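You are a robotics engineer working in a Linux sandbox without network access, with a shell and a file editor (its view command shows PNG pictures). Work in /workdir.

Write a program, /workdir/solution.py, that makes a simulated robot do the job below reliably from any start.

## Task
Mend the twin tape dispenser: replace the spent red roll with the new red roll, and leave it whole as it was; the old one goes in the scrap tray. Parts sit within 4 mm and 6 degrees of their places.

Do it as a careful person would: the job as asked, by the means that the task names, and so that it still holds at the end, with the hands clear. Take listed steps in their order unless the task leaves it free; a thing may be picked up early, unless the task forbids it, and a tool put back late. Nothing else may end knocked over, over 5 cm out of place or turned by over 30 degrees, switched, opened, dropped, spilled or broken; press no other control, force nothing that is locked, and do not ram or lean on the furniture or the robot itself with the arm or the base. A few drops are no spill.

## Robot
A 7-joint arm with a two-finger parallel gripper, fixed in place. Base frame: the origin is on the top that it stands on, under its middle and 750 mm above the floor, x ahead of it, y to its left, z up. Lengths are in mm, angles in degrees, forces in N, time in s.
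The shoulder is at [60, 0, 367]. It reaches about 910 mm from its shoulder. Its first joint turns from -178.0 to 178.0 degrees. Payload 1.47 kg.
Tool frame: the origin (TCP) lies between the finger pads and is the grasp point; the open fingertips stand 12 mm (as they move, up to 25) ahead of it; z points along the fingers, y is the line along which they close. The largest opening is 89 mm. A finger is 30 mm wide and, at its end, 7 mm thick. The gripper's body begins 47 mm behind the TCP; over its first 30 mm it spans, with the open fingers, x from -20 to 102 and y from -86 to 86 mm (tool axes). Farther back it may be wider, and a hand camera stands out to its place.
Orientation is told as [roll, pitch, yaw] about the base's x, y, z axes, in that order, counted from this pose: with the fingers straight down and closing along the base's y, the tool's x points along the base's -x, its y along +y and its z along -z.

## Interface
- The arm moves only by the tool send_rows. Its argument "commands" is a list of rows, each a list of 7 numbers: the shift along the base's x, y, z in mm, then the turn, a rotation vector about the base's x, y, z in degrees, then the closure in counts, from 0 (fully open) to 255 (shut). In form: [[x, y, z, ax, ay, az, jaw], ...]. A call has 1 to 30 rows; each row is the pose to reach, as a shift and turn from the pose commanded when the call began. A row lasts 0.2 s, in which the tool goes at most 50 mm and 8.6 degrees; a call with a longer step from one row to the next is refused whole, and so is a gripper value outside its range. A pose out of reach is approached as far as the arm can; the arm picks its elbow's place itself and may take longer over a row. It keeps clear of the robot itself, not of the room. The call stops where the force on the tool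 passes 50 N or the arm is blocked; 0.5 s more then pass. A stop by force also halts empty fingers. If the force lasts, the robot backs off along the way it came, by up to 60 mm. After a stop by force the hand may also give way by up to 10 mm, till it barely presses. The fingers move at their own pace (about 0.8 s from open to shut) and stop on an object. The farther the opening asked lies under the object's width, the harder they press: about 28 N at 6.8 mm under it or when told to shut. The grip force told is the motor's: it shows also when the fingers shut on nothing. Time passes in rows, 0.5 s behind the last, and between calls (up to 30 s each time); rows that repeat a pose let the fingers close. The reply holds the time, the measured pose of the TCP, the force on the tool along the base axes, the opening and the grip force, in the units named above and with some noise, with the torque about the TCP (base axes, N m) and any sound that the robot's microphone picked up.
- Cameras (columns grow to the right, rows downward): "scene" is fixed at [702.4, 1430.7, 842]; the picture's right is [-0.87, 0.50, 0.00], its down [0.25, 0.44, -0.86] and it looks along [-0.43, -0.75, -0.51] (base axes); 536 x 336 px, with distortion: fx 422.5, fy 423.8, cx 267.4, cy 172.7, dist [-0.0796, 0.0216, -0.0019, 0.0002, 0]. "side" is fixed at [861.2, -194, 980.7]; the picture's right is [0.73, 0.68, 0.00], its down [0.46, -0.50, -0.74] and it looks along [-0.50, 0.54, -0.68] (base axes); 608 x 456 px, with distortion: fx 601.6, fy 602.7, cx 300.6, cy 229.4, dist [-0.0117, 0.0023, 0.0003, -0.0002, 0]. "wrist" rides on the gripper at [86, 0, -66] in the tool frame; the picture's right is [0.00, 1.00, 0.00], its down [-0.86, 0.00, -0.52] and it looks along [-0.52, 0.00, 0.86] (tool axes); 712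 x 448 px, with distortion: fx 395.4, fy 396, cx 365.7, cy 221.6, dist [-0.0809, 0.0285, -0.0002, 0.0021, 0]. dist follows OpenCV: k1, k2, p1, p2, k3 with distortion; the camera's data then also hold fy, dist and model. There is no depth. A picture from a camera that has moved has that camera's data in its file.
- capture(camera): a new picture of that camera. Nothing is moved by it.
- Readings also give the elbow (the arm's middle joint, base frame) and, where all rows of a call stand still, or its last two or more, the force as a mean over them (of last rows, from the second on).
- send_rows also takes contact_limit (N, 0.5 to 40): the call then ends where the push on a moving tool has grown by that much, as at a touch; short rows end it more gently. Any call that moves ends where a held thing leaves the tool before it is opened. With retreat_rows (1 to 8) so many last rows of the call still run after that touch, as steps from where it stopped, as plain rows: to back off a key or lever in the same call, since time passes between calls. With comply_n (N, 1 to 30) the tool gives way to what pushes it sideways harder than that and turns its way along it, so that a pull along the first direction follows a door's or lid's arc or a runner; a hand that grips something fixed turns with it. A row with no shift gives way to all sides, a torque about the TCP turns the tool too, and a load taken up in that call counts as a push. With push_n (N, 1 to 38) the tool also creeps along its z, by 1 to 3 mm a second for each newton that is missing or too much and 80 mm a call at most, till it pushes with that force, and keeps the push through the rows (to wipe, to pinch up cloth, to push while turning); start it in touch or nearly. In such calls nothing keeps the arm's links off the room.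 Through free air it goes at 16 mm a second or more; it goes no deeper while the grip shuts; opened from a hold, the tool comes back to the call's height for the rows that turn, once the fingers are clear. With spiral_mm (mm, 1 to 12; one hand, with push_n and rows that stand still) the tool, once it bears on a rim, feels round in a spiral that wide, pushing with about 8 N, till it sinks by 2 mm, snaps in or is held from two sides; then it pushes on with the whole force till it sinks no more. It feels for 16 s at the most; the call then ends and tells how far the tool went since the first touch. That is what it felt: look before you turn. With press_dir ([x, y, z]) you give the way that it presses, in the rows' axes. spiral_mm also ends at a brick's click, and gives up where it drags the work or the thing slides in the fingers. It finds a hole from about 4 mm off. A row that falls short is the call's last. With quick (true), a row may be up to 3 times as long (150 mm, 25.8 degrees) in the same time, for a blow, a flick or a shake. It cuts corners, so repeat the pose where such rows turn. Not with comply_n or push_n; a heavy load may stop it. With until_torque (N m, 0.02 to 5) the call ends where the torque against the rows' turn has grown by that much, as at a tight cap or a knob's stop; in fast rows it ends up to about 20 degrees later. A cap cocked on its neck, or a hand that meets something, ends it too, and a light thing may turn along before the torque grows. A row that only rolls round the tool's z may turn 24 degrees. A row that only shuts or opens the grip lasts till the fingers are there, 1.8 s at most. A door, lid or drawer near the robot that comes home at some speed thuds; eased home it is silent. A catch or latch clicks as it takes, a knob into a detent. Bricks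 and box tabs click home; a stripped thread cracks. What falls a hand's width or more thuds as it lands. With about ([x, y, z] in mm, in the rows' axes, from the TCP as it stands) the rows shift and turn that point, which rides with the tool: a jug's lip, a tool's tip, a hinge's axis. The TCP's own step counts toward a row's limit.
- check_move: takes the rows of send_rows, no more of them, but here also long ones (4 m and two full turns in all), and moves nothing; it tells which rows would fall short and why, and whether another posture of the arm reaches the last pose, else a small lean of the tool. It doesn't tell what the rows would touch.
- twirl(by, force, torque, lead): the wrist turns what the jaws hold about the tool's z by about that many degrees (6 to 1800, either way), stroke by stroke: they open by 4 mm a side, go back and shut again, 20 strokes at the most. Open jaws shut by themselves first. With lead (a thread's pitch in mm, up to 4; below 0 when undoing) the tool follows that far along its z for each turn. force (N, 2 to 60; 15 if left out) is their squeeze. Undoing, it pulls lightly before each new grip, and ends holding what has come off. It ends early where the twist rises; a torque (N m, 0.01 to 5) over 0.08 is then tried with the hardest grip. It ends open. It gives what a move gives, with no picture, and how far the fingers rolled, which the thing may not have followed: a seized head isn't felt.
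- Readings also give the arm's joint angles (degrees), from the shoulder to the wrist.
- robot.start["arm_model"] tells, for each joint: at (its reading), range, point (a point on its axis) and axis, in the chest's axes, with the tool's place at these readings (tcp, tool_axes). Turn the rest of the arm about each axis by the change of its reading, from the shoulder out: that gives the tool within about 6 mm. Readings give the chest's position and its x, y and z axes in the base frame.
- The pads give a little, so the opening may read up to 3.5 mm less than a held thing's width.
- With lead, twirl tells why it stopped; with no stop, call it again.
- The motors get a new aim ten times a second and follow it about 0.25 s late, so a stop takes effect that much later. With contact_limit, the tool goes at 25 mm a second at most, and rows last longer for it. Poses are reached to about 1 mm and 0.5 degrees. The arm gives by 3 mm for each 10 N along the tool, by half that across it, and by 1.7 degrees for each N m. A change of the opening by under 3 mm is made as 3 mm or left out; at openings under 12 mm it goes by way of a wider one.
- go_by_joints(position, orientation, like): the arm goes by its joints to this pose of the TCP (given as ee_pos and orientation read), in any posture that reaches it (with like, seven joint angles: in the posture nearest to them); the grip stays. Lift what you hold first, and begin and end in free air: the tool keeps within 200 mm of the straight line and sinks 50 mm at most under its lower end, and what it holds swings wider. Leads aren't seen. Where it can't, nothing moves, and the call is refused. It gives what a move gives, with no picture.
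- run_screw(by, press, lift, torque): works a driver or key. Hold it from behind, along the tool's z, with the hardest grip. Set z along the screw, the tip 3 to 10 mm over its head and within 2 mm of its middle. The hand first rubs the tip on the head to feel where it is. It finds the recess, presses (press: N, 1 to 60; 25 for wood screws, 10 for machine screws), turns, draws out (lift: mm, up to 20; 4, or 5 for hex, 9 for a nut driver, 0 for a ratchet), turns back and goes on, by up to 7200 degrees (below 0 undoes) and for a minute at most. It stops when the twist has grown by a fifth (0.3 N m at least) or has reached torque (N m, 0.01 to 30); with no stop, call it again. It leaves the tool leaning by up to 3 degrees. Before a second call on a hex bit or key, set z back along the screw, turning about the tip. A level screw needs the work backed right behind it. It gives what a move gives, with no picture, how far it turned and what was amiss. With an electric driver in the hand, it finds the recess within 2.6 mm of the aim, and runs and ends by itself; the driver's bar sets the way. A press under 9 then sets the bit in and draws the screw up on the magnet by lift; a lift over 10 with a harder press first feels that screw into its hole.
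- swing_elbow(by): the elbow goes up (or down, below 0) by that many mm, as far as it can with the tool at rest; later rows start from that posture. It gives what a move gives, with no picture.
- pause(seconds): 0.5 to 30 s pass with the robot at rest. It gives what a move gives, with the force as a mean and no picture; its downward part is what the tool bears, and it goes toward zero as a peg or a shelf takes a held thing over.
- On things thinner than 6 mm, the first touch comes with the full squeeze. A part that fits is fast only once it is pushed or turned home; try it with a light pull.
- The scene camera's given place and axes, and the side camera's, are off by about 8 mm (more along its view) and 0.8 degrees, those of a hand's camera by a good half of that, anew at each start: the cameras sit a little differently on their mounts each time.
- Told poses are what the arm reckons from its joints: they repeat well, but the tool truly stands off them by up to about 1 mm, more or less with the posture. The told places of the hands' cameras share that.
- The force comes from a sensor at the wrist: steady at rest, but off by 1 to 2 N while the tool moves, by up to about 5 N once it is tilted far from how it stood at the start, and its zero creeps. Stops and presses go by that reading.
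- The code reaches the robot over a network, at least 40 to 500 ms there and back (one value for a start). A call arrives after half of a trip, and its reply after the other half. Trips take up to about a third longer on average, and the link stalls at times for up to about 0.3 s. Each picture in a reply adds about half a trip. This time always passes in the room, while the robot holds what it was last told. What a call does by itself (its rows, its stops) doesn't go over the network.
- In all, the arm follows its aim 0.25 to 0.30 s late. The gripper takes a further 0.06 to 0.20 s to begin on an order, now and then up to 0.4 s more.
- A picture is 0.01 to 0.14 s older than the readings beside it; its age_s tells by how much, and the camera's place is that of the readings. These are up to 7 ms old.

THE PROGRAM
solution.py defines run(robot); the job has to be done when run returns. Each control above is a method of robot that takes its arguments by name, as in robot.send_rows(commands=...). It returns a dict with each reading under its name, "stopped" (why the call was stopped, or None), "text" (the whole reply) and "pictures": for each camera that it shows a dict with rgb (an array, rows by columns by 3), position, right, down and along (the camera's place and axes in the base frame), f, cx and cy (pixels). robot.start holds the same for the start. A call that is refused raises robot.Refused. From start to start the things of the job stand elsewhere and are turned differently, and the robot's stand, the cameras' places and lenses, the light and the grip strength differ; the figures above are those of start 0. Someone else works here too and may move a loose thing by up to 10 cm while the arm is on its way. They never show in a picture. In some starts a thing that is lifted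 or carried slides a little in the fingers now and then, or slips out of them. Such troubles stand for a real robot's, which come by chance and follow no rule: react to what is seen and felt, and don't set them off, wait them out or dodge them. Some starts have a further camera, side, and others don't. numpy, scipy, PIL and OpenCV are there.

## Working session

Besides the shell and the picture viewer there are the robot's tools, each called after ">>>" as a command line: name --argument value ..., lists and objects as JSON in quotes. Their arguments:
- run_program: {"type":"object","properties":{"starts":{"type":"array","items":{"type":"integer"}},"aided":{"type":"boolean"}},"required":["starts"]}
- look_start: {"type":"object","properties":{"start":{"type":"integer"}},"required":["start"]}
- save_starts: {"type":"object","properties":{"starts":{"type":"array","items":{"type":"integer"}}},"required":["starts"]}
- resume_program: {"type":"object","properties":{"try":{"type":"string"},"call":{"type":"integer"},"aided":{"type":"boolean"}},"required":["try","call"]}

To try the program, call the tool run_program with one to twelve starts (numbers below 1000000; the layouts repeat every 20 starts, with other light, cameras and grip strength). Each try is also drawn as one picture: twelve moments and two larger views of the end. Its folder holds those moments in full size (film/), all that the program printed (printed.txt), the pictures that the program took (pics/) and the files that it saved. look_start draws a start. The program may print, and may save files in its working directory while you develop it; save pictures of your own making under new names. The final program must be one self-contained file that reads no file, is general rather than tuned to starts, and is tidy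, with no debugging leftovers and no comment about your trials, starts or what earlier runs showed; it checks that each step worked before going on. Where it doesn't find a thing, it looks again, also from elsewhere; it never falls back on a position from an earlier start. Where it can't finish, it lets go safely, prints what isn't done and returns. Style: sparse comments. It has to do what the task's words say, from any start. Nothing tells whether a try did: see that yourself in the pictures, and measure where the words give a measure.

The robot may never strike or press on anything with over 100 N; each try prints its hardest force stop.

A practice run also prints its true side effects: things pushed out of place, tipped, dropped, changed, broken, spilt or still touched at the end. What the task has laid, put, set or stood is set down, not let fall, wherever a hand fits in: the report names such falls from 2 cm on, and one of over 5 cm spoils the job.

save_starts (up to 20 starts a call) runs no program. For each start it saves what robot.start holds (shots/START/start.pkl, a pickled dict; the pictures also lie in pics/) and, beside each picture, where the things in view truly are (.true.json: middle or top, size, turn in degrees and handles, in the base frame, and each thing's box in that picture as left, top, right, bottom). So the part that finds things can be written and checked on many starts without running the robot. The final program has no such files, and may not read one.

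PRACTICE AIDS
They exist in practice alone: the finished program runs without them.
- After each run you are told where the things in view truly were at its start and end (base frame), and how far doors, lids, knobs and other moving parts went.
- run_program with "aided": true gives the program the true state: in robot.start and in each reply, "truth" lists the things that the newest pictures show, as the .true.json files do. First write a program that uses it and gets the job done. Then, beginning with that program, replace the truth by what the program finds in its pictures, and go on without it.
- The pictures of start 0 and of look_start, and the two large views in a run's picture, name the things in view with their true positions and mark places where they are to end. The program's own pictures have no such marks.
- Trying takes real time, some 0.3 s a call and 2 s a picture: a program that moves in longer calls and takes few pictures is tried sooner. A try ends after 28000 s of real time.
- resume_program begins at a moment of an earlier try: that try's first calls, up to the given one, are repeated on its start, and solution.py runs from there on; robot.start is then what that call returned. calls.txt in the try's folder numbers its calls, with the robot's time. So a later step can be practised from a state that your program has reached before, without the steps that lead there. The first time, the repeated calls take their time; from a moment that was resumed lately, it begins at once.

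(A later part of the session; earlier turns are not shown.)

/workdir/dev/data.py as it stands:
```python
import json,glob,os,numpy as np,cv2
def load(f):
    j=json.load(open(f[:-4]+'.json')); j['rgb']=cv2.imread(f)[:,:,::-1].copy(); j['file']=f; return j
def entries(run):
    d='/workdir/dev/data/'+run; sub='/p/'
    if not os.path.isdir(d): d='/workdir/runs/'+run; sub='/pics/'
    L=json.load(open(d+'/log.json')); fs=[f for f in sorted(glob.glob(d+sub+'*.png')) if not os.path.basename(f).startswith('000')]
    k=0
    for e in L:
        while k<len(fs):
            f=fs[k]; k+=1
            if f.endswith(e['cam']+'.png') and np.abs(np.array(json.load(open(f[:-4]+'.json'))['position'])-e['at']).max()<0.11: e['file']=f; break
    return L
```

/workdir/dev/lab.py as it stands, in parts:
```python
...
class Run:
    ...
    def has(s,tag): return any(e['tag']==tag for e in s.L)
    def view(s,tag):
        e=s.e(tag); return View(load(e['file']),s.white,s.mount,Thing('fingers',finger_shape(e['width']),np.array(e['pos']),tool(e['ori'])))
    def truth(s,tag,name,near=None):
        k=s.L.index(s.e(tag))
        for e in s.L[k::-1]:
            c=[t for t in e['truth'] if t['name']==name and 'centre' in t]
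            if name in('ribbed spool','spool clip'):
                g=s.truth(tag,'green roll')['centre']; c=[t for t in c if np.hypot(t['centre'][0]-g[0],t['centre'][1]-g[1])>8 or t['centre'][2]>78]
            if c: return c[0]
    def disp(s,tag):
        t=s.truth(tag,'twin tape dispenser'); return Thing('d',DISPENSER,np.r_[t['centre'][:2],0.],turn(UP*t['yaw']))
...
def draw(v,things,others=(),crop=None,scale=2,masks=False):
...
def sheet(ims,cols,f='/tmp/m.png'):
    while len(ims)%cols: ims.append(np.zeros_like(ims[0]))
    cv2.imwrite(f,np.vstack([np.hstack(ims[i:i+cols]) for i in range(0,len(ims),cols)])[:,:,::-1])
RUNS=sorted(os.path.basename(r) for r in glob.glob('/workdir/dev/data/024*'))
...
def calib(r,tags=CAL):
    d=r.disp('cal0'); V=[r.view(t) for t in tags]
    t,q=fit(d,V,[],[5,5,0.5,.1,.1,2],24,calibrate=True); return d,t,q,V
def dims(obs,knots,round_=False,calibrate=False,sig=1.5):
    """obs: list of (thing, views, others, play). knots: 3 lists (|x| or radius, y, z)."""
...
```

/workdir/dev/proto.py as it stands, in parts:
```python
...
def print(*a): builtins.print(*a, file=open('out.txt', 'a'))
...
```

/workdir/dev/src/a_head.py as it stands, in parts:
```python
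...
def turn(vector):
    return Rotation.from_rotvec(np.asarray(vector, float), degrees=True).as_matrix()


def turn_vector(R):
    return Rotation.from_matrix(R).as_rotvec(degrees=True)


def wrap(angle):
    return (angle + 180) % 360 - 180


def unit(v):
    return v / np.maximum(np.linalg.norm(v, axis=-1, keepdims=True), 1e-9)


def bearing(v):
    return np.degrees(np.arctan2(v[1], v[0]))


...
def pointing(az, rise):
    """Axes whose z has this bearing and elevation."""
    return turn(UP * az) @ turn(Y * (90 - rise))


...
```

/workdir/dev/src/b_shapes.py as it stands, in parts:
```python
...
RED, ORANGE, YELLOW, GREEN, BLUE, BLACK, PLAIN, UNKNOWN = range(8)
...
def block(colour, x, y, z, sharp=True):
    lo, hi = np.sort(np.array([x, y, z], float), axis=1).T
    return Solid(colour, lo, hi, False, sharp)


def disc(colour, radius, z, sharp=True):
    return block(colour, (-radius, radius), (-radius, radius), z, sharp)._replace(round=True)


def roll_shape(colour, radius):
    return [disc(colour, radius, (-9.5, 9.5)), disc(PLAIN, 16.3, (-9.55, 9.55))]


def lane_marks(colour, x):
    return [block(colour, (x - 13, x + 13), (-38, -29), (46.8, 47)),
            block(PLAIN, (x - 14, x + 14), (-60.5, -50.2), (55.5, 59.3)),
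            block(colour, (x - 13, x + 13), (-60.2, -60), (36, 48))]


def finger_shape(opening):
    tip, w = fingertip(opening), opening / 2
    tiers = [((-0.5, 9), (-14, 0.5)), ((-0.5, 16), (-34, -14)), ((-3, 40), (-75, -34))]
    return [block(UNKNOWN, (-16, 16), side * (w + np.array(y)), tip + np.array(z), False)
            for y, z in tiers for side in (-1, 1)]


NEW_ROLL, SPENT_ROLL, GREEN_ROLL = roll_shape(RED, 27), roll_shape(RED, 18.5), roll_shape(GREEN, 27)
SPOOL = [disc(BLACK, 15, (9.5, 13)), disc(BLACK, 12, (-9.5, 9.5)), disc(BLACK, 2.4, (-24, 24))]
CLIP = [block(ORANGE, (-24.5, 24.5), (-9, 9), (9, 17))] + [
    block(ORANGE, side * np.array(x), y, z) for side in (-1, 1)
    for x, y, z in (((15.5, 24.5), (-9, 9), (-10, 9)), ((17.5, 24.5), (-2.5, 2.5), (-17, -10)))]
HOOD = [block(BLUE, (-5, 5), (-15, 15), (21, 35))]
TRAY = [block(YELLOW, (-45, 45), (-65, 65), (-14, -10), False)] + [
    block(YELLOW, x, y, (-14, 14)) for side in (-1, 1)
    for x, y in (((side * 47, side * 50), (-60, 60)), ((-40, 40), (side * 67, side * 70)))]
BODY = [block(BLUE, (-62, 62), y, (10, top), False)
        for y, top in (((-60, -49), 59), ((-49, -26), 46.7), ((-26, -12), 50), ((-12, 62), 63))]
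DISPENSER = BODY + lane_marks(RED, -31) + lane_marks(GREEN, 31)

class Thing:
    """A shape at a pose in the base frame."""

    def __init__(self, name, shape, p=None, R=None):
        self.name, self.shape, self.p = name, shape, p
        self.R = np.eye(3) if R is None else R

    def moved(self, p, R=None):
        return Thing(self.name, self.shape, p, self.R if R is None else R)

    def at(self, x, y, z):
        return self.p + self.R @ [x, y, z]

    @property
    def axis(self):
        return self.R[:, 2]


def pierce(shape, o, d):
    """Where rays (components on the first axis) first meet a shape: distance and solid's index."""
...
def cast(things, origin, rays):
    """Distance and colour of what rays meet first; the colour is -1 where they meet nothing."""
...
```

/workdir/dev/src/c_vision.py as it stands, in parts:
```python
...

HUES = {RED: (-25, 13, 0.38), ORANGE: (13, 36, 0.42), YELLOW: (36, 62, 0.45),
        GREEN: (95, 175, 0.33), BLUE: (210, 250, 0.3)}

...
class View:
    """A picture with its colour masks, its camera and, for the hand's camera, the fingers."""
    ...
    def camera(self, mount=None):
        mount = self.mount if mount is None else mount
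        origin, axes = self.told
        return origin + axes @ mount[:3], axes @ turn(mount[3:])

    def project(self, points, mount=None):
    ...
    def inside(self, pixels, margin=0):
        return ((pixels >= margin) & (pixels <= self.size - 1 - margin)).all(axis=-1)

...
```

View /tmp/m.png

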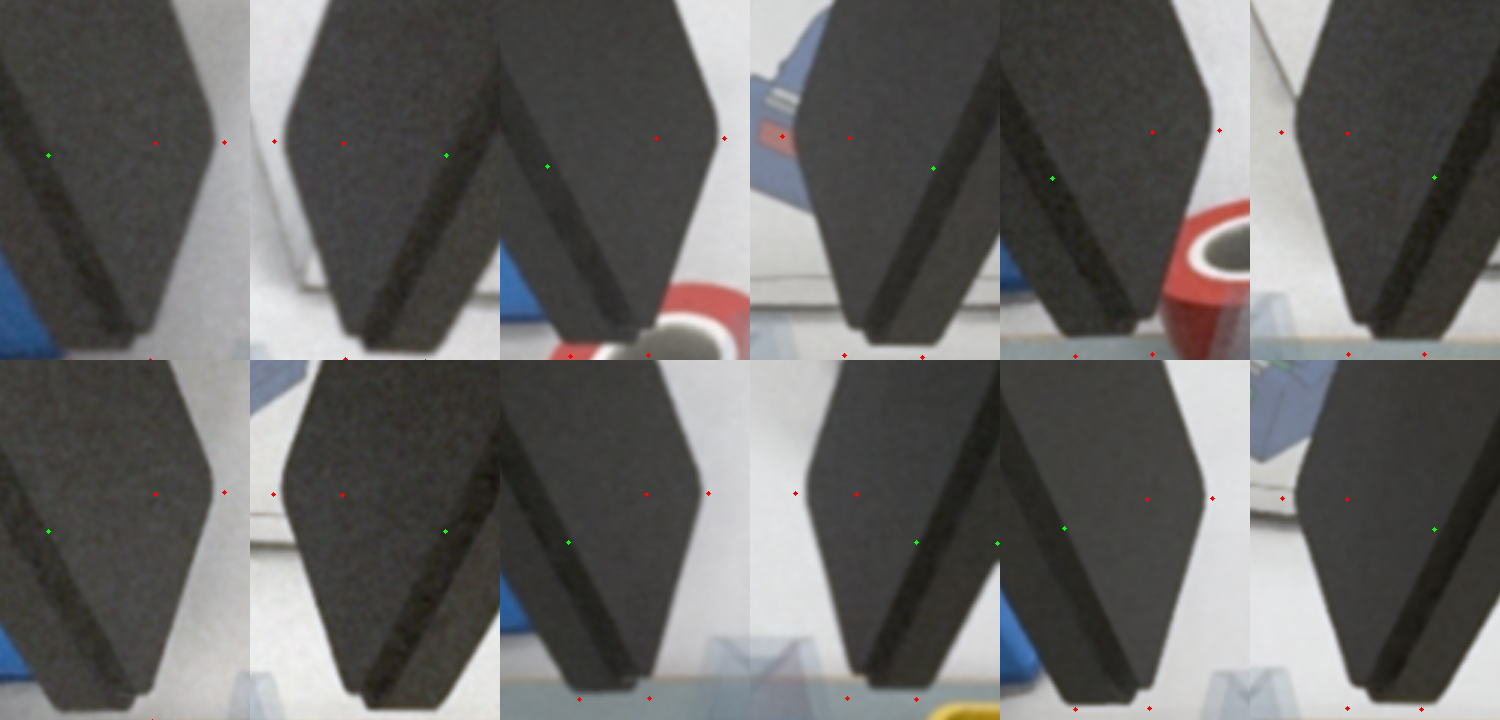

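```bash
cd /workdir/dev && python3 - <<'E'
s=open('src/b_shapes.py').read()
a=s.index("    return [block(colour, (x - 13"); b=s.index("def finger_shape")
s=s[:a]+"""    return [block(colour, (x - 13, x + 13), (-37.9, -28.9), (46.8, 47)),
            block(PLAIN, (x - 14, x + 14), (-59.4, -50.4), (54, 59))]


"""+s[b:]
s=s.replace("((-60, -49), 59)","((-59.3, -49), 58.8)")
open('src/b_shapes.py','w').write(s)
E
cat >> lab.py <<'E'
def setup(n):
    r=Run(n); d,t,q,V=calib(r); r.d=t; r.yaw=round(bearing(d.R[:,0])); r.F=turn(UP*r.yaw); return r
def C(r,tag,name): return np.array(r.truth(tag,name)['centre'],float)
def scene(r,tag):
    d=r.disp(tag); return [d,Thing('g',GREEN_ROLL,d.at(31,20,54),pointing(r.yaw,0)),Thing('gc',CLIP,d.at(31,20,74),d.R),Thing('t',TRAY,np.r_[C(r,tag,'scrap tray')[:2],24],r.F)]
E
cat > /tmp/t.py <<'E'
exec(open('/workdir/dev/lab.py').read())
P=np.array([3,3,1,3,3,5.]); P1=np.array([3,3,.3,.5,.5,5.])
O={k:[] for k in('clip','hood','new','old','spool','tray')}; ims=[]
for n in RUNS:
    r=setup(n); show=n.endswith('103')
    def go(key,shape,name,tags,R,others=(),play=P,dz=0):
        if not r.has(tags[0]) or not r.has(tags[-1]): return
        c=C(r,tags[0],name)+UP*dz; V=[r.view(t) for t in tags]; o=[x for x in scene(r,tags[0]) if x.shape is not TRAY or shape is not TRAY]+list(others)
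        t,q=fit(Thing(name,shape,c,R),V,o,play,10)
        print(n[9:],key,tags[0],(t.p-c)@r.F,turn_vector(t.R@R.T)@r.F,round(q,2)); O[key].append((t,V,o,play))
        if show: ims.extend(draw(v,[t],o,crop=(t.p+UP*(28 if key=='hood' else 0),(310,310)),scale=2 if key!='tray' else .8) for v in V[:2])
        return t
    go('clip',CLIP,'spool clip',['old stands','old stands2','tray'],r.F@turn(Y*-90)@turn(UP*0))
    go('clip',CLIP,'spool clip',['clip top','clip far'],r.F)
    go('hood',HOOD,'dust hood',['hood parked','old stands2','spool stands'],r.F@turn(UP*90),play=P1)
    if r.truth('over0','red roll')['tilt']<3: go('new',NEW_ROLL,'red roll',['over0','over1'],np.eye(3))
    go('new',NEW_ROLL,'red roll',['new lies','spool over'],np.eye(3),play=P1)
    go('old',SPENT_ROLL,'spent red roll',['old stands','old stands2'],pointing(r.yaw-90,0))
    go('old',SPENT_ROLL,'spent red roll',['new stands2','face near'],np.eye(3))
    if r.has('spool near'):
        go('spool',SPOOL,'ribbed spool',['spool stands','spool near','spool far'],np.eye(3),[Thing('s',SPENT_ROLL,C(r,'spool near','spent red roll'))],play=np.array([3,3,1,8,8,1]))
        go('spool',SPOOL,'ribbed spool',['face near','new stands2','new stands'],pointing(r.yaw-90,0),[Thing('s',NEW_ROLL,C(r,'face near','red roll'),pointing(r.yaw-90,0))])
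    go('tray',TRAY,'scrap tray',['over0','tray','over2'],r.F,play=P1,dz=24-C(r,'over0','scrap tray')[2])
sheet(ims,5)
import pickle; 
print('hood'); dims(O['hood'],[[5],[15],[21,35]])
print('new'); dims(O['new'],[[16.3,27],[0],[-9.5,9.5]],True)
print('old'); dims(O['old'],[[16.3,18.5],[0],[-9.5,9.5]],True)
print('spool'); dims(O['spool'],[[2.4,12,15],[0],[-24,-9.5,9.5,13,24]],True)
print('clip'); dims(O['clip'],[[15.5,17.5,24.5],[2.5,9],[-17,-10,9,17]])
print('tray'); dims(O['tray'],[[47,50],[67,70],[-14,14]])
E
python3 /tmp/t.py | grep -v '^1[01][358] \(tray\|clip clip\)'
```

```text
0 clip old stands [ 1.2  0.2 -0.8] [0.6 0.3 0.2] 0.75
0 clip clip top [ 0.   0.2 -0.4] [-0.8 -0.7  0.4] 0.96
0 hood hood parked [-0.3  0.2 -0.2] [-0.1  0.   1.5] 0.72
0 new over0 [ 0.8  0.4 -0.6] [0.6 0.8 1. ] 0.97
0 old old stands [0.8 0.4 0. ] [1.1 0.4 0.4] 0.73
0 tray over0 [ 0.5  0.7 -0.6] [ 0.   0.2 -0. ] 0.46
103 clip old stands [ 1.3 -0.3 -0.1] [ 0.3  0.4 -0.6] 0.81
103 hood hood parked [-0.5 -0.9 -0.1] [ 0.  -0.1  0.1] 0.8
103 new over0 [-0.4 -1.3 -0.7] [ 0.4 -0.2 -0.2] 0.94
103 new new lies [ 0.7  0.1 -0.1] [-0.1  0.1 -2.5] 0.92
103 old old stands [ 0.4 -0.3  0.2] [ 0.8  0.1 -0.3] 0.78
103 old new stands2 [ 0.4 -1.1 -0.5] [ 0.5  1.1 -2. ] 0.68
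103 spool spool stands [-1.3 -0.8  1.2] [-0.2 -2.  -0. ] 0.81
103 spool face near [ 0.1 -2.7  0.5] [ 1.3 -0.  -0.8] 0.6
108 clip old stands [ 0.4 -1.  -0.4] [ 0.3  0.3 -0.4] 0.78
108 hood hood parked [-0.2 -1.2 -0.2] [-0.1  0.   1. ] 0.77
108 new new lies [ 0.  -0.2 -0. ] [ 0.   0.1 -0. ] 0.91
108 old old stands [-0.1 -1.   0.4] [ 0.9 -0.  -0.4] 0.74
108 old new stands2 [-0.1 -0.5 -0.3] [ 1.   1.3 -2.1] 0.69
108 spool spool stands [-1.3 -0.6  1.4] [0.4 2.5 0. ] 0.88
108 spool face near [ 0.1 -3.   0.7] [-0.1 -0.  -0. ] 0.69
113 clip old stands [ 1.1 -0.4  0.1] [ 0.5  0.5 -0.4] 0.83
113 hood hood parked [-0.2 -0.2 -0.1] [ 0.  -0.   0.8] 0.9
113 old old stands [ 0.8 -1.   0.7] [ 0.5 -0.  -0.8] 0.71
115 clip old stands [ 0.5  0.5 -0.1] [ 0.2  0.1 -0.2] 0.78
115 hood hood parked [ 0.4 -0.1 -0. ] [ 0.1 -0.   0.9] 0.91
115 new new lies [-0.  -0.1 -0.1] [-0.   0.1  0.3] 0.9
115 old old stands [ 0.4 -0.   0.3] [0.7 0.1 0.2] 0.72
115 old new stands2 [ 0.6 -0.6 -0.4] [0.9 1.  3.5] 0.68
115 spool spool stands [0.4 0.3 1.7] [-0.   4.4 -0. ] 0.94
115 spool face near [ 0.2 -2.2  0.6] [ 1.2 -0.  -0.5] 0.67
16 clip old stands [0.8 0.1 0.1] [ 0.4  0.1 -0.2] 0.8
16 clip clip top [ 0.2  0.3 -0.5] [-0.5  0.1  0.2] 0.97
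16 hood hood parked [-0.3 -0.4 -0.1] [ 0.  -0.   0.7] 0.88
16 new over0 [ 0.4 -0.4 -0.8] [ 0.8 -0.2  0.3] 0.9
16 old old stands [0.5 0.6 0.4] [0.9 0.  0.2] 0.75
16 tray over0 [ 1.1  0.3 -0.4] [0.  0.1 0.2] 0.43
hood
rms before/after 0.596 0.358
   [(5, 4.67)]
   [(15, 15.43)]
   [(21, 20.28), (35, 34.64)]
new
rms before/after 0.43 0.348
   [(16.3, 16.59), (27, 26.86)]
   [(0, 0.0)]
   [(-9.5, -9.02), (9.5, 9.65)]
old
rms before/after 0.618 0.36
   [(16.3, 17.05), (18.5, 18.2)]
   [(0, 0.0)]
   [(-9.5, -8.99), (9.5, 10.15)]
spool
rms before/after 0.696 0.549
   [(2.4, 2.33), (12, 13.46), (15, 15.04)]
   [(0, -0.0)]
   [(-24, -24.56), (-9.5, -9.53), (9.5, 10.31), (13, 13.54), (24, 22.36)]
clip
rms before/after 0.498 0.235
   [(15.5, 18.08), (17.5, 17.67), (24.5, 24.66)]
   [(2.5, 2.38), (9, 8.8)]
   [(-17, -15.04), (-10, -9.11), (9, 10.38), (17, 17.44)]
tray
rms before/after 0.889 0.525
   [(47, 48.85), (50, 50.15)]
   [(67, 69.07), (70, 70.03)]
   [(-14, -3.56), (14, 12.58)]
```

View /tmp/m.png

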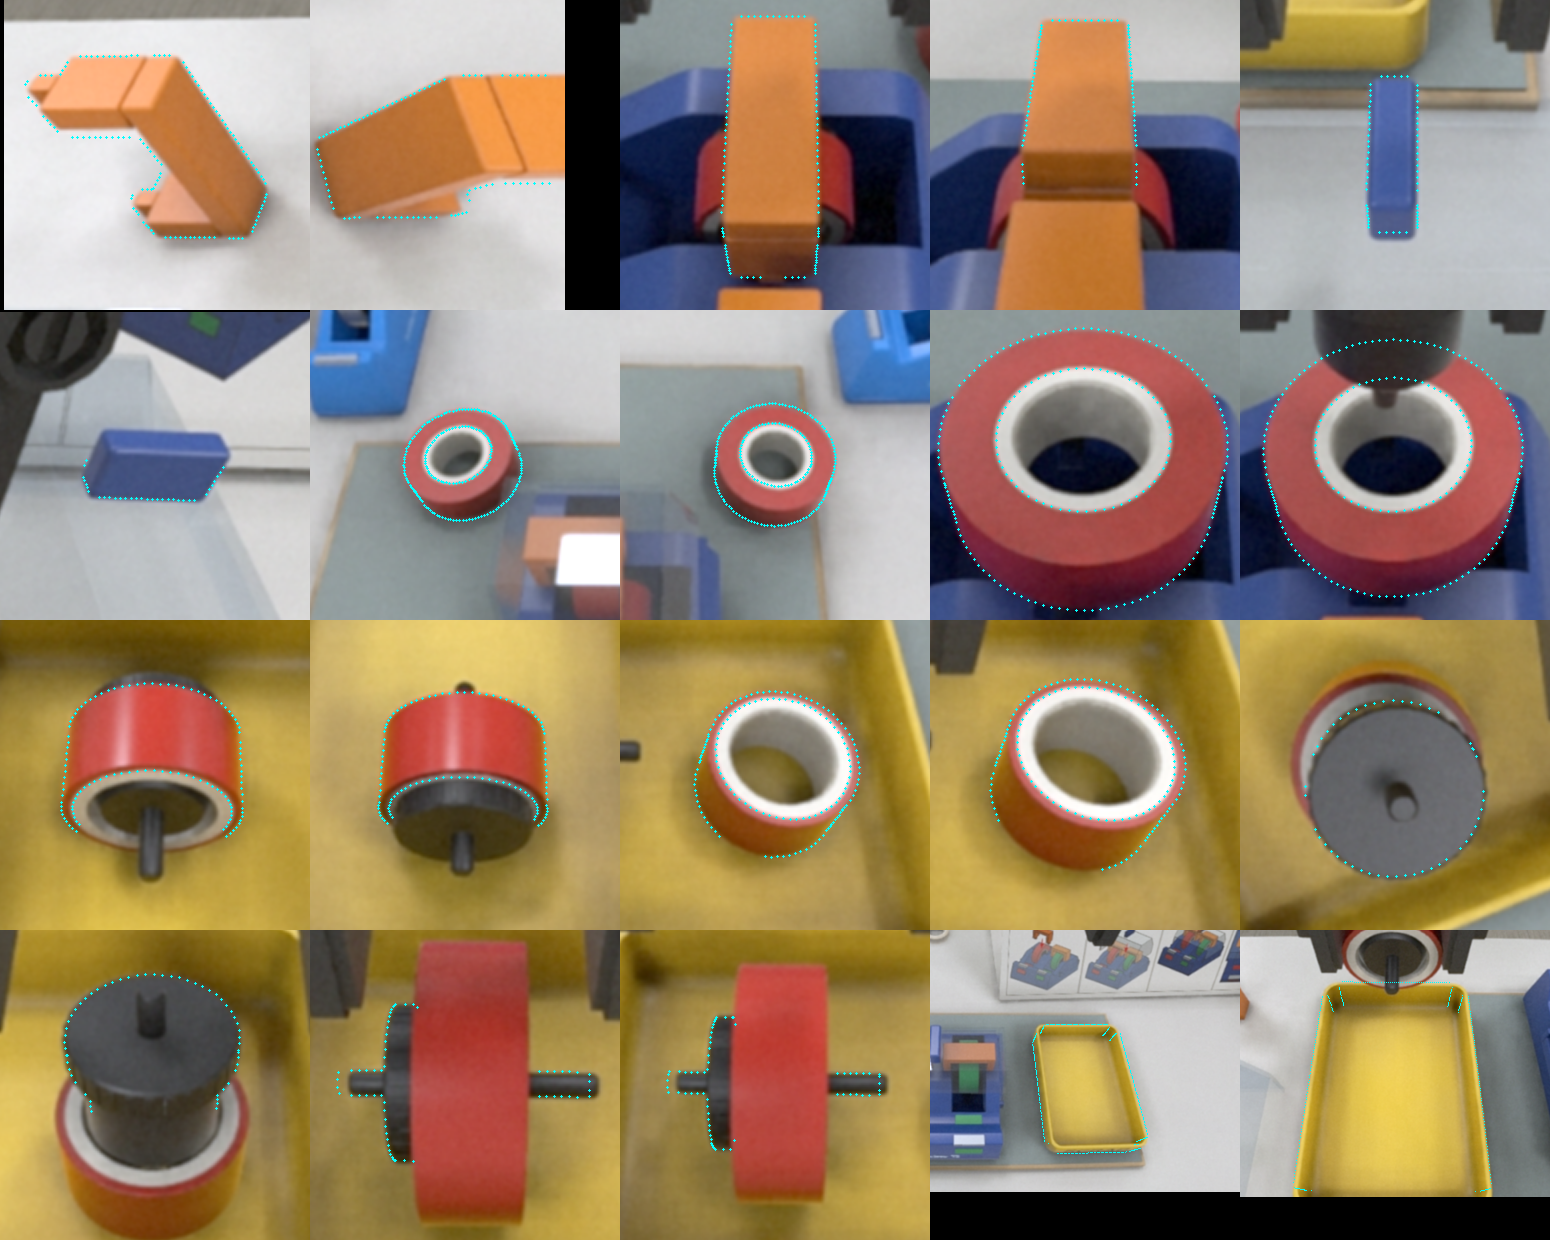

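```bash
cd /workdir/dev && python3 - <<'E'
s=open('src/b_shapes.py').read()
a=s.index("NEW_ROLL, SPENT_ROLL"); b=s.index("class Thing")
s=s[:a]+'''def both_sides(colour, x, y, z, sharp=True):
    return [block(colour, side * np.array(x), y, z, sharp) for side in (-1, 1)]


NEW_ROLL, SPENT_ROLL, GREEN_ROLL = roll_shape(RED, 26.9), roll_shape(RED, 18.4), roll_shape(GREEN, 27)
SPOOL = [disc(BLACK, 15, (9.5, 15)), disc(BLACK, 12.5, (-8, 9.5)), disc(BLACK, 2.3, (-24, 24))]
CLIP = ([block(ORANGE, (-24.5, 24.5), (-8.9, 8.9), (10.2, 17.2))]
        + both_sides(ORANGE, (18, 24.5), (-8.9, 8.9), (-9.3, 10.2))
        + both_sides(ORANGE, (18.5, 24), (-2.4, 2.4), (-16, -9.3)))
HANDLE = [block(BLUE, (-4.8, 4.8), (-15.4, 15.4), (-7.6, 7.6))]
TRAY = ([block(YELLOW, (-48, 48), (-68, 68), (10, 14), False)]
        + both_sides(YELLOW, (47, 49), (-69, 69), (10, 36), False)
        + both_sides(YELLOW, (47, 50), (-58, 58), (34, 37))
        + [block(YELLOW, (-49, 49), (side * 67, side * 69), (10, 36), False) for side in (-1, 1)]
        + [block(YELLOW, (-38, 38), (side * 67, side * 70), (34, 37)) for side in (-1, 1)])
DISPENSER = ([block(BLUE, (-62, 62), y, (10, top), False)
              for y, top in (((-59.3, -49), 58.8), ((-49, -26), 46.7), ((-26, 53), 20), ((53, 62), 56))]
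             + [block(BLUE, x, y, (20, top), False) for x in ((-62, -48), (-14, 14), (48, 62))
                for y, top in (((-26, -6), 52), ((-6, 53), 63))]
             + lane_marks(RED, -31) + lane_marks(GREEN, 31))


'''+s[b:]
s=s.replace("""(-59.4, -50.4), (54, 59))]""","""(-59.4, -50.4), (54, 59)),
            block(colour, (x - 14, x + 14), (-60.5, -59.4), (28, 48), False)]""")
s=s.replace("disc(PLAIN, 16.3,","disc(PLAIN, 16.6,")
open('src/b_shapes.py','w').write(s)
s=open('src/c_vision.py').read()
s=s.replace("""HUES = {RED: (-25, 13, 0.38), ORANGE: (13, 36, 0.42), YELLOW: (36, 62, 0.45),
        GREEN: (95, 175, 0.33), BLUE: (210, 250, 0.3)}""","""# Hue range and least saturation. Red takes in orange, because the rolls mirror the tray.
HUES = {RED: (-25, 31, 0.38), ORANGE: (13, 36, 0.42), YELLOW: (36, 62, 0.45),
        GREEN: (95, 175, 0.33), BLUE: (210, 250, 0.3)}""")
s+='''def coverage(thing, views, others, P, R):
    """For many poses of a thing: how many rays show its colours, and how many should but do not."""
    colours = np.array([s.colour for s in thing.shape] + [PLAIN])
    middle = P.mean(axis=0)
    grid = np.mgrid[-1:1:31j, -1:1:31j].reshape(2, -1).T
    grid = grid[np.hypot(*grid.T) <= 1]
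    hits, misses = np.zeros(len(P)), np.zeros(len(P))
    for view in views:
        origin = view.camera()[0]
        sight = unit(middle - origin)
        radius = thing.radius + np.percentile(np.linalg.norm(np.cross(P - middle, sight), axis=1), 90)
        pixels = view.project(middle) + grid * 1.15 * radius * view.focal / np.linalg.norm(middle - origin)
        pixels = pixels[view.inside(pixels)]
        if len(pixels) == 0:
            continue
        rays = view.rays(pixels)
        limit, backdrop = cast(list(others) + view.fingers, origin, rays)
        o = np.einsum("ni,nij->jn", origin - P, R)[:, :, None].astype(np.float32)
        depth, index = pierce(thing.shape, o, (rays @ R).transpose(2, 0, 1).astype(np.float32))
        for colour in set(colours) - {PLAIN}:
            drawn = (colours[index] == colour) & (depth < limit + 2) & (backdrop != UNKNOWN)
            seen = view.has(colour, pixels) > 0
            alike = (backdrop == colour) | (backdrop == ORANGE) & (colour == RED)
            hits += (drawn & seen & ~alike).sum(axis=1) * radius ** 2
            misses += (drawn & ~seen).sum(axis=1) * radius ** 2
    return hits, misses


def likeness(thing, views, others):
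    """The share of a thing's expected area that shows its colours."""
    hits, misses = coverage(thing, views, others, thing.p[None], thing.R[None])
    return hits[0] / max(hits[0] + misses[0], 20 * thing.radius ** 2)


def search(thing, views, others, places, turns, spread):
    """The pose that covers the thing's colours best, bred from the given places and turns."""
    random = np.random.default_rng(0)
    P, R = np.repeat(places, len(turns), axis=0), np.tile(turns, (len(places), 1, 1))
    for scale in np.geomspace(1, 0.12, 8):
        hits, misses = coverage(thing, views, others, P, R)
        best = np.argsort(misses - hits)[:10]
        noise = random.normal(size=(200, 6)) * spread * scale
        noise[::20] = 0
        P = np.repeat(P[best], 200 // len(best), axis=0) + noise[:, :3]
        R = turn(noise[:, 3:]) @ np.repeat(R[best], 200 // len(best), axis=0)
    return thing.moved(P[0], R[0])


def patches(thing, view, others):
    """Rays to the patches of a thing's colour that nothing known accounts for."""
    colour = thing.shape[0].colour
    mask = view.masks[colour] > (view.masks[ORANGE] if colour == RED else 0)
    pixels = np.argwhere(mask[::2, ::2])[:, ::-1] * 2.0
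    if len(pixels) == 0:
        return []
    origin = view.camera()[0]
    known = cast(list(others) + view.fingers, origin, view.rays(pixels))[1]
    loose = np.zeros(mask[::2, ::2].shape, np.uint8)
    loose[mask[::2, ::2]] = (known != colour) & (known != UNKNOWN)
    loose = cv2.morphologyEx(loose, cv2.MORPH_OPEN, np.ones((2, 2), np.uint8))
    _, _, stats, middles = cv2.connectedComponentsWithStats(loose)
    found = []
    for area, ray in zip(stats[1:, cv2.CC_STAT_AREA], view.rays(middles * 2)[1:]):
        if ray[2] < -0.3:
            reach = (origin[2] - 20) / -ray[2]
            if 0.15 < area * (2 * reach / view.focal[0] / thing.radius) ** 2 < 6:
                found.append(ray)
    return found


def survey(views):
    """Rough place and yaw of the dispenser, from its blue body and the yellow tray beside it."""
    grid = np.mgrid[-300:900:10, -800:900:10].transpose(1, 2, 0)

    def spots(colour, z):
        best = np.zeros(grid.shape[:2], np.float32)
        for view in views:
            pixels = view.project(np.insert(grid, 2, z, axis=2).reshape(-1, 3)).reshape(grid.shape)
            mask = view.has(colour, pixels) * view.inside(pixels)
            best = np.maximum(best, cv2.blur(mask, (9, 9)) - 1.5 * cv2.blur(mask, (27, 27)))
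        return best

    blue, yellow = spots(BLUE, 40), spots(YELLOW, 24)
    best = 0.0, None, None
    for yaw in range(0, 360, 3):
        step = np.rint(turn(UP * yaw) @ TRAY_PLACE / 10).astype(int)
        pair = blue * np.roll(yellow, -step[:2], axis=(0, 1))
        i, j = np.unravel_index(pair.argmax(), pair.shape)
        if pair[i, j] > best[0]:
            best = pair[i, j], np.r_[grid[i, j], 0.0], yaw
    return best


'''
open('src/c_vision.py','w').write(s)
s=open('src/b_shapes.py').read()
s=s.replace("""        self.R = np.eye(3) if R is None else R

    def moved""","""        self.R = np.eye(3) if R is None else R
        self.radius = max(np.linalg.norm(np.maximum(-s.lo, s.hi)[int(s.round):]) for s in shape)

    def moved""")
s=s.replace("\n\nclass Thing","TRAY_PLACE = np.array([162.0, 10.0, 0.0])\n\n\nclass Thing").replace("lane_marks(GREEN, 31))\nTRAY_PLACE","lane_marks(GREEN, 31))\nTRAY_PLACE")
open('src/b_shapes.py','w').write(s)
E
sed -i "s/np.r_\[C(r,tag,'scrap tray')\[:2\],24\]/np.r_[C(r,tag,'scrap tray')[:2],0]/" lab.py
cat > /tmp/t.py <<'E'
exec(open('/workdir/dev/lab.py').read())
import pickle,time
for s in range(20):
    st=pickle.load(open(f'/workdir/shots/{s}/start.pkl','rb'))
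    tr=[t for c in('scene','side','wrist') for t in (lambda j: j if isinstance(j,list) else j.get('things',j))(json.load(open(f'/workdir/shots/{s}/pics/000_{c}.true.json'))) if t['name']=='twin tape dispenser'][0]
    o=[]
    for cams in (['scene'],['side'],['wrist'],['scene','side','wrist']):
        q,p,yaw=survey([View(st['pictures'][c]) for c in cams]); o.append('%.2f %s %s'%(q,None if p is None else (p[:2]-tr['centre'][:2]).astype(int),None if p is None else int(wrap(yaw-tr['yaw']))))
    print(s,' | '.join(o))
E
python3 /tmp/t.py
```

```text
0 0.27 [40 20] 15 | 0.29 [40 20] 6 | 0.00 None None | 0.32 [ 40 -30] 6Traceback (most recent call last):
  File "/tmp/t.py", line 5, in <module>
    tr=[t for c in('scene','side','wrist') for t in (lambda j: j if isinstance(j,list) else j.get('things',j))(json.load(open(f'/workdir/shots/{s}/pics/000_{c}.true.json'))) if t['name']=='twin tape dispenser'][0]
       ~~~~~~~~~~~~~~~~~~~~~~~~~~~~~~~~~~~~~~~~~~~~~~~~~~~~~~~~~~~~~~~~~~~~~~~~~~~~~~~~~~~~~~~~~~~~~~~~~~~~~~~~~~~~~~~~~~~~~~~~~~~~~~~~~~~~~~~~~~~~~~~~~~~~~~~~~~~~~~~~~~~~~~~~~~~~~~~~~~~~~~~~~~~~~~~~~~~~~~~~~~~^^^
IndexError: list index out of range
```

```bash
cd /workdir/dev && cat > /tmp/t.py <<'E'
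exec(open('/workdir/dev/lab.py').read())
import pickle,time
ims=[]
for s in range(20):
    st=pickle.load(open(f'/workdir/shots/{s}/start.pkl','rb'))
    T=[t for c in('scene','side','wrist') for t in (lambda j: j if isinstance(j,list) else j.get('things',j))(json.load(open(f'/workdir/shots/{s}/pics/000_{c}.true.json')))]
    b=[t for t in T if t['name']=='tape work board'][0]; c=np.array(b['centre'])-turn(UP*b['yaw'])@[20,20,0]
    o=[]
    for cams in (['scene'],['side'],['wrist'],['scene','side','wrist']):
        q,p,yaw=survey([View(st['pictures'][c]) for c in cams]); o.append('%.2f %s %s'%(q,None if p is None else (p[:2]-c[:2]).round().astype(int),None if p is None else int(wrap(yaw-b['yaw']))))
    print(s,' | '.join(o))
    v=View(st['pictures']['scene']); v.masks[BLACK]=0; ims.append(cv2.resize(draw(v,[],masks=True,scale=1)[::-1,::-1],(384,240),interpolation=cv2.INTER_AREA))
sheet(ims,4)
E
python3 /tmp/t.py
```

```text
0 0.27 [40 20] 15 | 0.29 [40 20] 6 | 0.00 None None | 0.32 [ 40 -30] 6
1 0.29 [10 20] 15 | 0.30 [20 20] 15 | 0.41 [-40  20] -33 | 0.43 [-40  20] -21
2 0.29 [30  0] 3 | 0.17 [ 50 -10] 0 | 0.39 [20 10] -3 | 0.40 [30  0] 0
3 0.33 [ 10 -30] 15 | 0.35 [ 20 -40] 15 | 0.37 [-20 -30] 0 | 0.39 [ 20 -40] 6
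4 0.29 [20 10] 15 | 0.28 [20 30] 15 | 0.22 [-20  10] -6 | 0.34 [ 20 -20] 3
5 0.31 [ 30 -30] 3 | 0.22 [ 40 -10] 3 | 0.32 [-40  20] -30 | 0.32 [-40  20] -30
6 0.30 [ 40 -50] 15 | 0.23 [-20 -50] 6 | 0.26 [-10 -30] 0 | 0.31 [-10 -30] 3Traceback (most recent call last):
  File "/tmp/t.py", line 7, in <module>
    b=[t for t in T if t['name']=='tape work board'][0]; c=np.array(b['centre'])-turn(UP*b['yaw'])@[20,20,0]
      ~~~~~~~~~~~~~~~~~~~~~~~~~~~~~~~~~~~~~~~~~~~~~~^^^
IndexError: list index out of range
```

View /tmp/m.png

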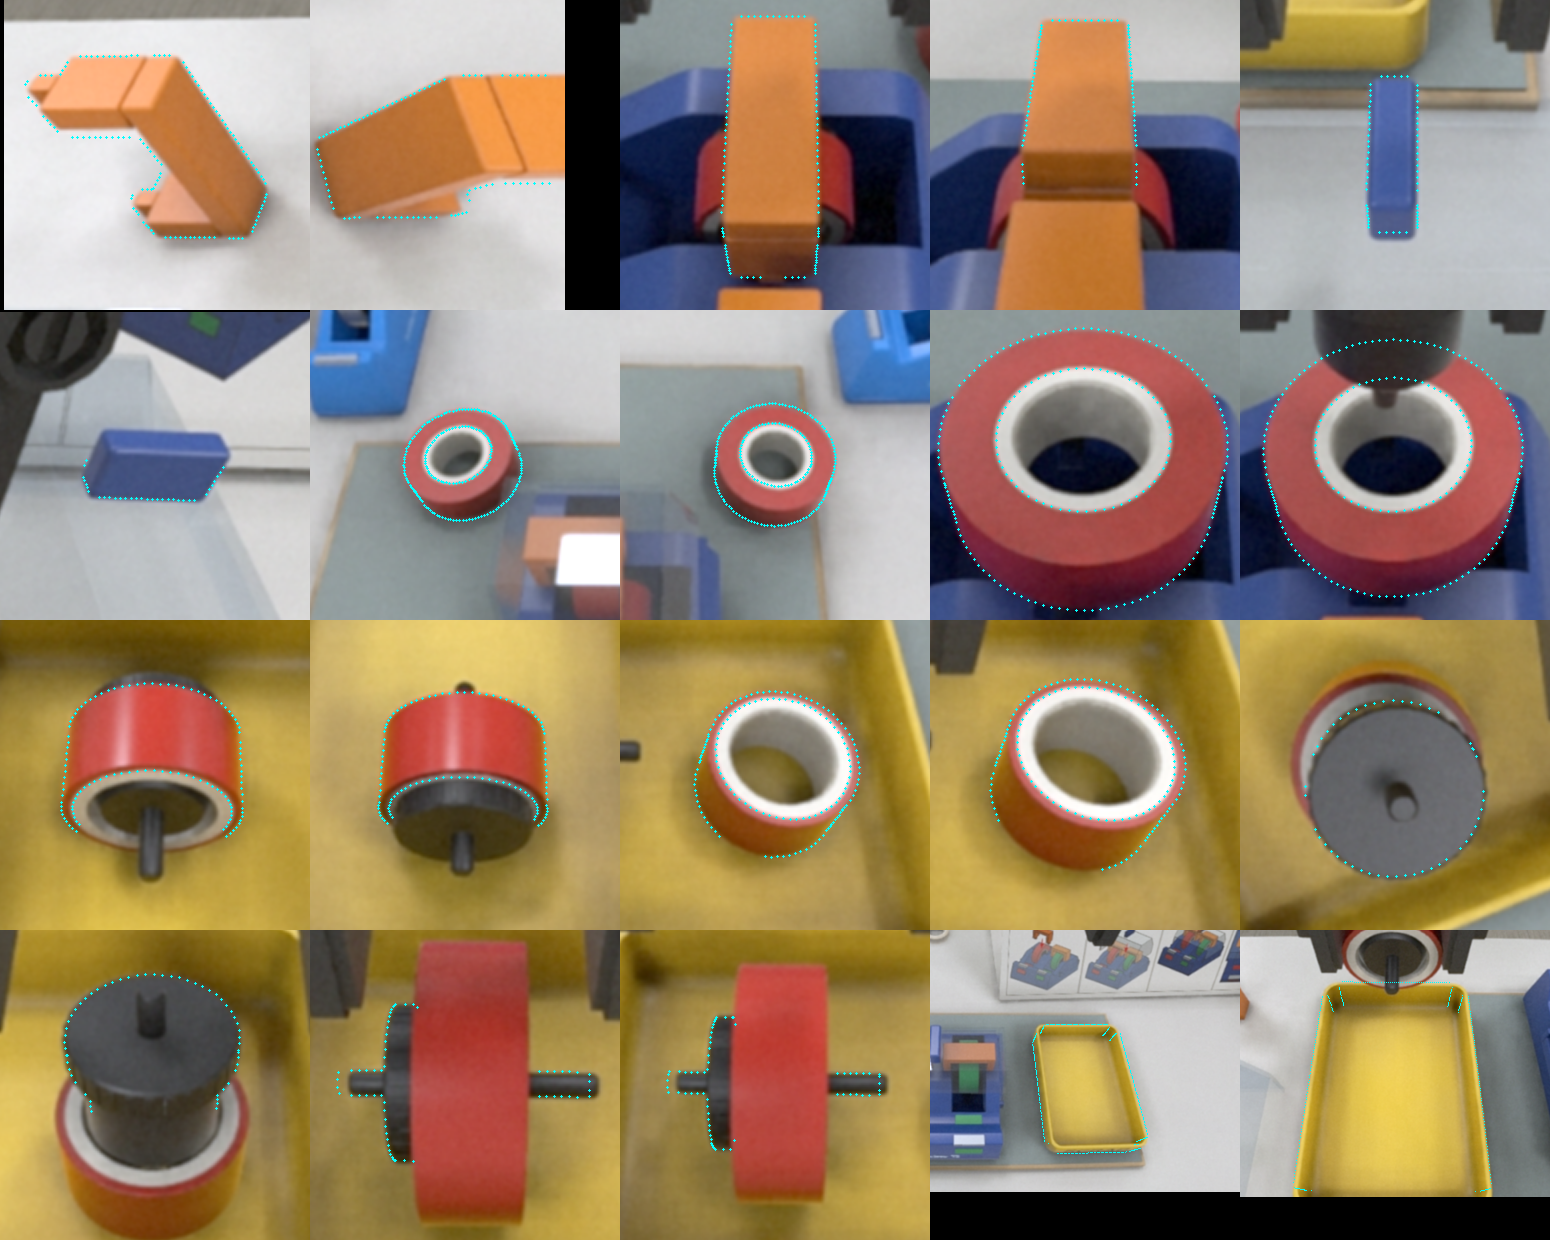

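```bash
cd /workdir/dev && python3 - <<'E'
s=open('src/c_vision.py').read()
s=s.replace("def spots(colour, z):","def spots(colour, z, width):").replace("best = np.maximum(best, cv2.blur(mask, (9, 9)) - 1.5 * cv2.blur(mask, (27, 27)))","near, far = (cv2.blur(mask, (k * width, k * width)) for k in (1, 3))\n            best = np.maximum(best, cv2.GaussianBlur(near - 1.5 * far, (0, 0), 1.5))").replace("spots(BLUE, 40), spots(YELLOW, 24)","spots(BLUE, 40, 15), spots(YELLOW, 24, 11)")
open('src/c_vision.py','w').write(s)
s=open('/tmp/t.py').read()
s=s.replace("b=[t for t in T if t['name']=='tape work board'][0]; c=np.array(b['centre'])-turn(UP*b['yaw'])@[20,20,0]","b=[t for t in T if t['name']=='scrap tray' and 'centre' in t][0]; c=np.array(b['centre'])-turn(UP*b['yaw'])@[162,10,0]")
open('/tmp/t.py','w').write(s)
E
python3 /tmp/t.py
```

```text
0 0.23 [30 10] 15 | 0.22 [20  0] 0 | 0.00 None None | 0.26 [ 20 -10] 6Traceback (most recent call last):
  File "/tmp/t.py", line 7, in <module>
    b=[t for t in T if t['name']=='scrap tray' and 'centre' in t][0]; c=np.array(b['centre'])-turn(UP*b['yaw'])@[162,10,0]
      ~~~~~~~~~~~~~~~~~~~~~~~~~~~~~~~~~~~~~~~~~~~~~~~~~~~~~~~~~~~^^^
IndexError: list index out of range
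```

```bash
cd /workdir/dev && python3 - <<'E'
import json,numpy as np
out={}
for s in range(20):
    T=[t for c in('scene','side','wrist') for t in (lambda j: j if isinstance(j,list) else j.get('things',j))(json.load(open(f'/workdir/shots/{s}/pics/000_{c}.true.json')))]
    g=[t for t in T if t['name']=='green roll'][0]['centre']; yaw=0 if s in(3,6,8) else 90
    c=np.array(g[:2])-([31,20] if yaw==0 else [-20,31]); out[s]=[*map(float,c),yaw]
    Rz=np.eye(2) if yaw==0 else np.array([[0,-1],[1,0]])
    print(s,out[s],[(t['name'][-7:],((np.array(t['centre'][:2])-c)@Rz).tolist(),t['yaw']-yaw,t['size']) for t in T if 'leaflet' in t['name']][:1],[((np.array(t['centre'][:2])-c)@Rz).tolist() for t in T if t['name']=='red roll'][:1])
json.dump(out,open('layouts.json','w'))
s=open('/tmp/t.py').read()
a=s.index("    T=[t"); b=s.index("    o=[]")
s=s[:a]+"    c=np.array(json.load(open('/workdir/dev/layouts.json'))[str(s)]); b={'yaw':c[2]}\n"+s[b:]
open('/tmp/t.py','w').write(s)
E
python3 /tmp/t.py
```

```text
0 [200.0, 360.0, 90] [] [[-160.0, -40.0]]
1 [150.0, 360.0, 90] [('leaflet', [312.0, 296.0], 5.0, [420.0, 193.0, 265.0])] [[-130.0, -18.0]]
2 [250.0, 360.0, 90] [] [[-189.0, 19.0]]
3 [410.0, -250.0, 0] [] [[-114.0, 94.0]]
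4 [250.0, 410.0, 90] [] [[-40.0, 118.0]]
5 [200.0, 360.0, 90] [('leaflet', [277.0, 252.0], 0.0, [420.0, 193.0, 265.0])] [[-148.0, -60.0]]
6 [410.0, -50.0, 0] [] [[-115.0, -47.0]]
7 [200.0, 360.0, 90] [] [[-144.0, -60.0]]
8 [360.0, 0.0, 0] [('leaflet', [338.0, 255.0], 5.0, [420.0, 193.0, 265.0])] [[-97.0, 123.0]]
9 [200.0, 360.0, 90] [('leaflet', [281.0, 302.0], 4.0, [420.0, 193.0, 265.0])] [[-137.0, -67.0]]
10 [200.0, 410.0, 90] [] [[-65.0, 118.0]]
11 [250.0, 410.0, 90] [] [[-126.0, -10.0]]
12 [250.0, 410.0, 90] [('leaflet', [281.0, 284.0], 5.0, [420.0, 193.0, 265.0])] [[-190.0, -17.0]]
13 [250.0, 360.0, 90] [('leaflet', [236.0, 274.0], -3.0, [420.0, 193.0, 265.0])] [[-192.0, 35.0]]
14 [250.0, 410.0, 90] [] [[-172.0, -14.0]]
15 [250.0, 410.0, 90] [('leaflet', [348.0, 291.0], 3.0, [420.0, 193.0, 265.0])] [[25.0, 118.0]]
16 [150.0, 410.0, 90] [] [[-124.0, 50.0]]
17 [150.0, 410.0, 90] [] [[-111.0, -6.0]]
18 [250.0, 360.0, 90] [] [[-148.0, -64.0]]
19 [200.0, 360.0, 90] [] [[-107.0, 115.0]]
0 0.23 [30 10] 15 | 0.22 [20  0] 0 | 0.00 None None | 0.26 [ 20 -10] 6
1 0.22 [-10  10] 3 | 0.19 [0 0] 3 | 0.21 [-30   0] -15 | 0.23 [-30   0] -6
2 0.24 [ 10 -10] 3 | 0.19 [30 10] 3 | 0.15 [30  0] 0 | 0.24 [ 10 -10] 3
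3 0.23 [  0 -10] 3 | 0.23 [  0 -20] 6 | 0.22 [  0 -10] -3 | 0.25 [-10 -10] 3
4 0.22 [  0 -10] 3 | 0.19 [ 0 10] 3 | 0.19 [0 0] 0 | 0.22 [ 0 10] 3
5 0.24 [ 10 -20] 6 | 0.19 [20 10] 6 | 0.23 [ 0 10] -3 | 0.24 [ 10 -20] 6
6 0.24 [ 30 -40] 15 | 0.18 [  0 -20] 3 | 0.14 [  0 -10] 0 | 0.24 [ 30 -40] 15
7 0.23 [30 20] 15 | 0.23 [40 20] 15 | 0.01 [ 690 -130] 177 | 0.23 [40 20] 15
8 0.22 [  0 -30] 6 | 0.24 [-10 -30] 6 | 0.00 [340 150] -150 | 0.24 [-10 -30] 6
9 0.23 [ 20 -10] 3 | 0.26 [10  0] 3 | 0.19 [-10   0] -6 | 0.26 [ 10 -10] 0
10 0.25 [10  0] 6 | 0.24 [ 20 -10] 3 | 0.00 [ 690 -130] 177 | 0.25 [10  0] 6
11 0.19 [ 0 10] 6 | 0.21 [ 20 -10] 6 | 0.10 [10  0] -3 | 0.21 [ 20 -10] 6
12 0.23 [ 20 -10] 3 | 0.24 [10  0] 3 | 0.21 [-10   0] -3 | 0.24 [ 10 -10] 0
13 0.26 [30  0] 15 | 0.18 [10 10] 6 | 0.23 [0 0] -3 | 0.26 [30  0] 6
14 0.24 [10  0] 6 | 0.24 [20  0] 6 | 0.21 [ 0 10] -3 | 0.26 [ 10 -10] 3
15 0.17 [30  0] 3 | 0.22 [0 0] 0 | 0.18 [-20   0] -6 | 0.22 [0 0] 0
16 0.21 [10  0] 3 | 0.23 [20  0] 6 | 0.13 [20  0] -3 | 0.23 [20  0] 6
17 0.20 [ 10 -20] 6 | 0.26 [ 10 -10] 0 | 0.00 [740 -50] 177 | 0.27 [ 10 -20] 6
18 0.23 [20 10] 6 | 0.27 [0 0] -3 | 0.00 None None | 0.28 [0 0] 0
19 0.22 [0 0] 3 | 0.19 [ 20 -10] 6 | 0.00 [690 -20] 177 | 0.22 [0 0] 3
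```

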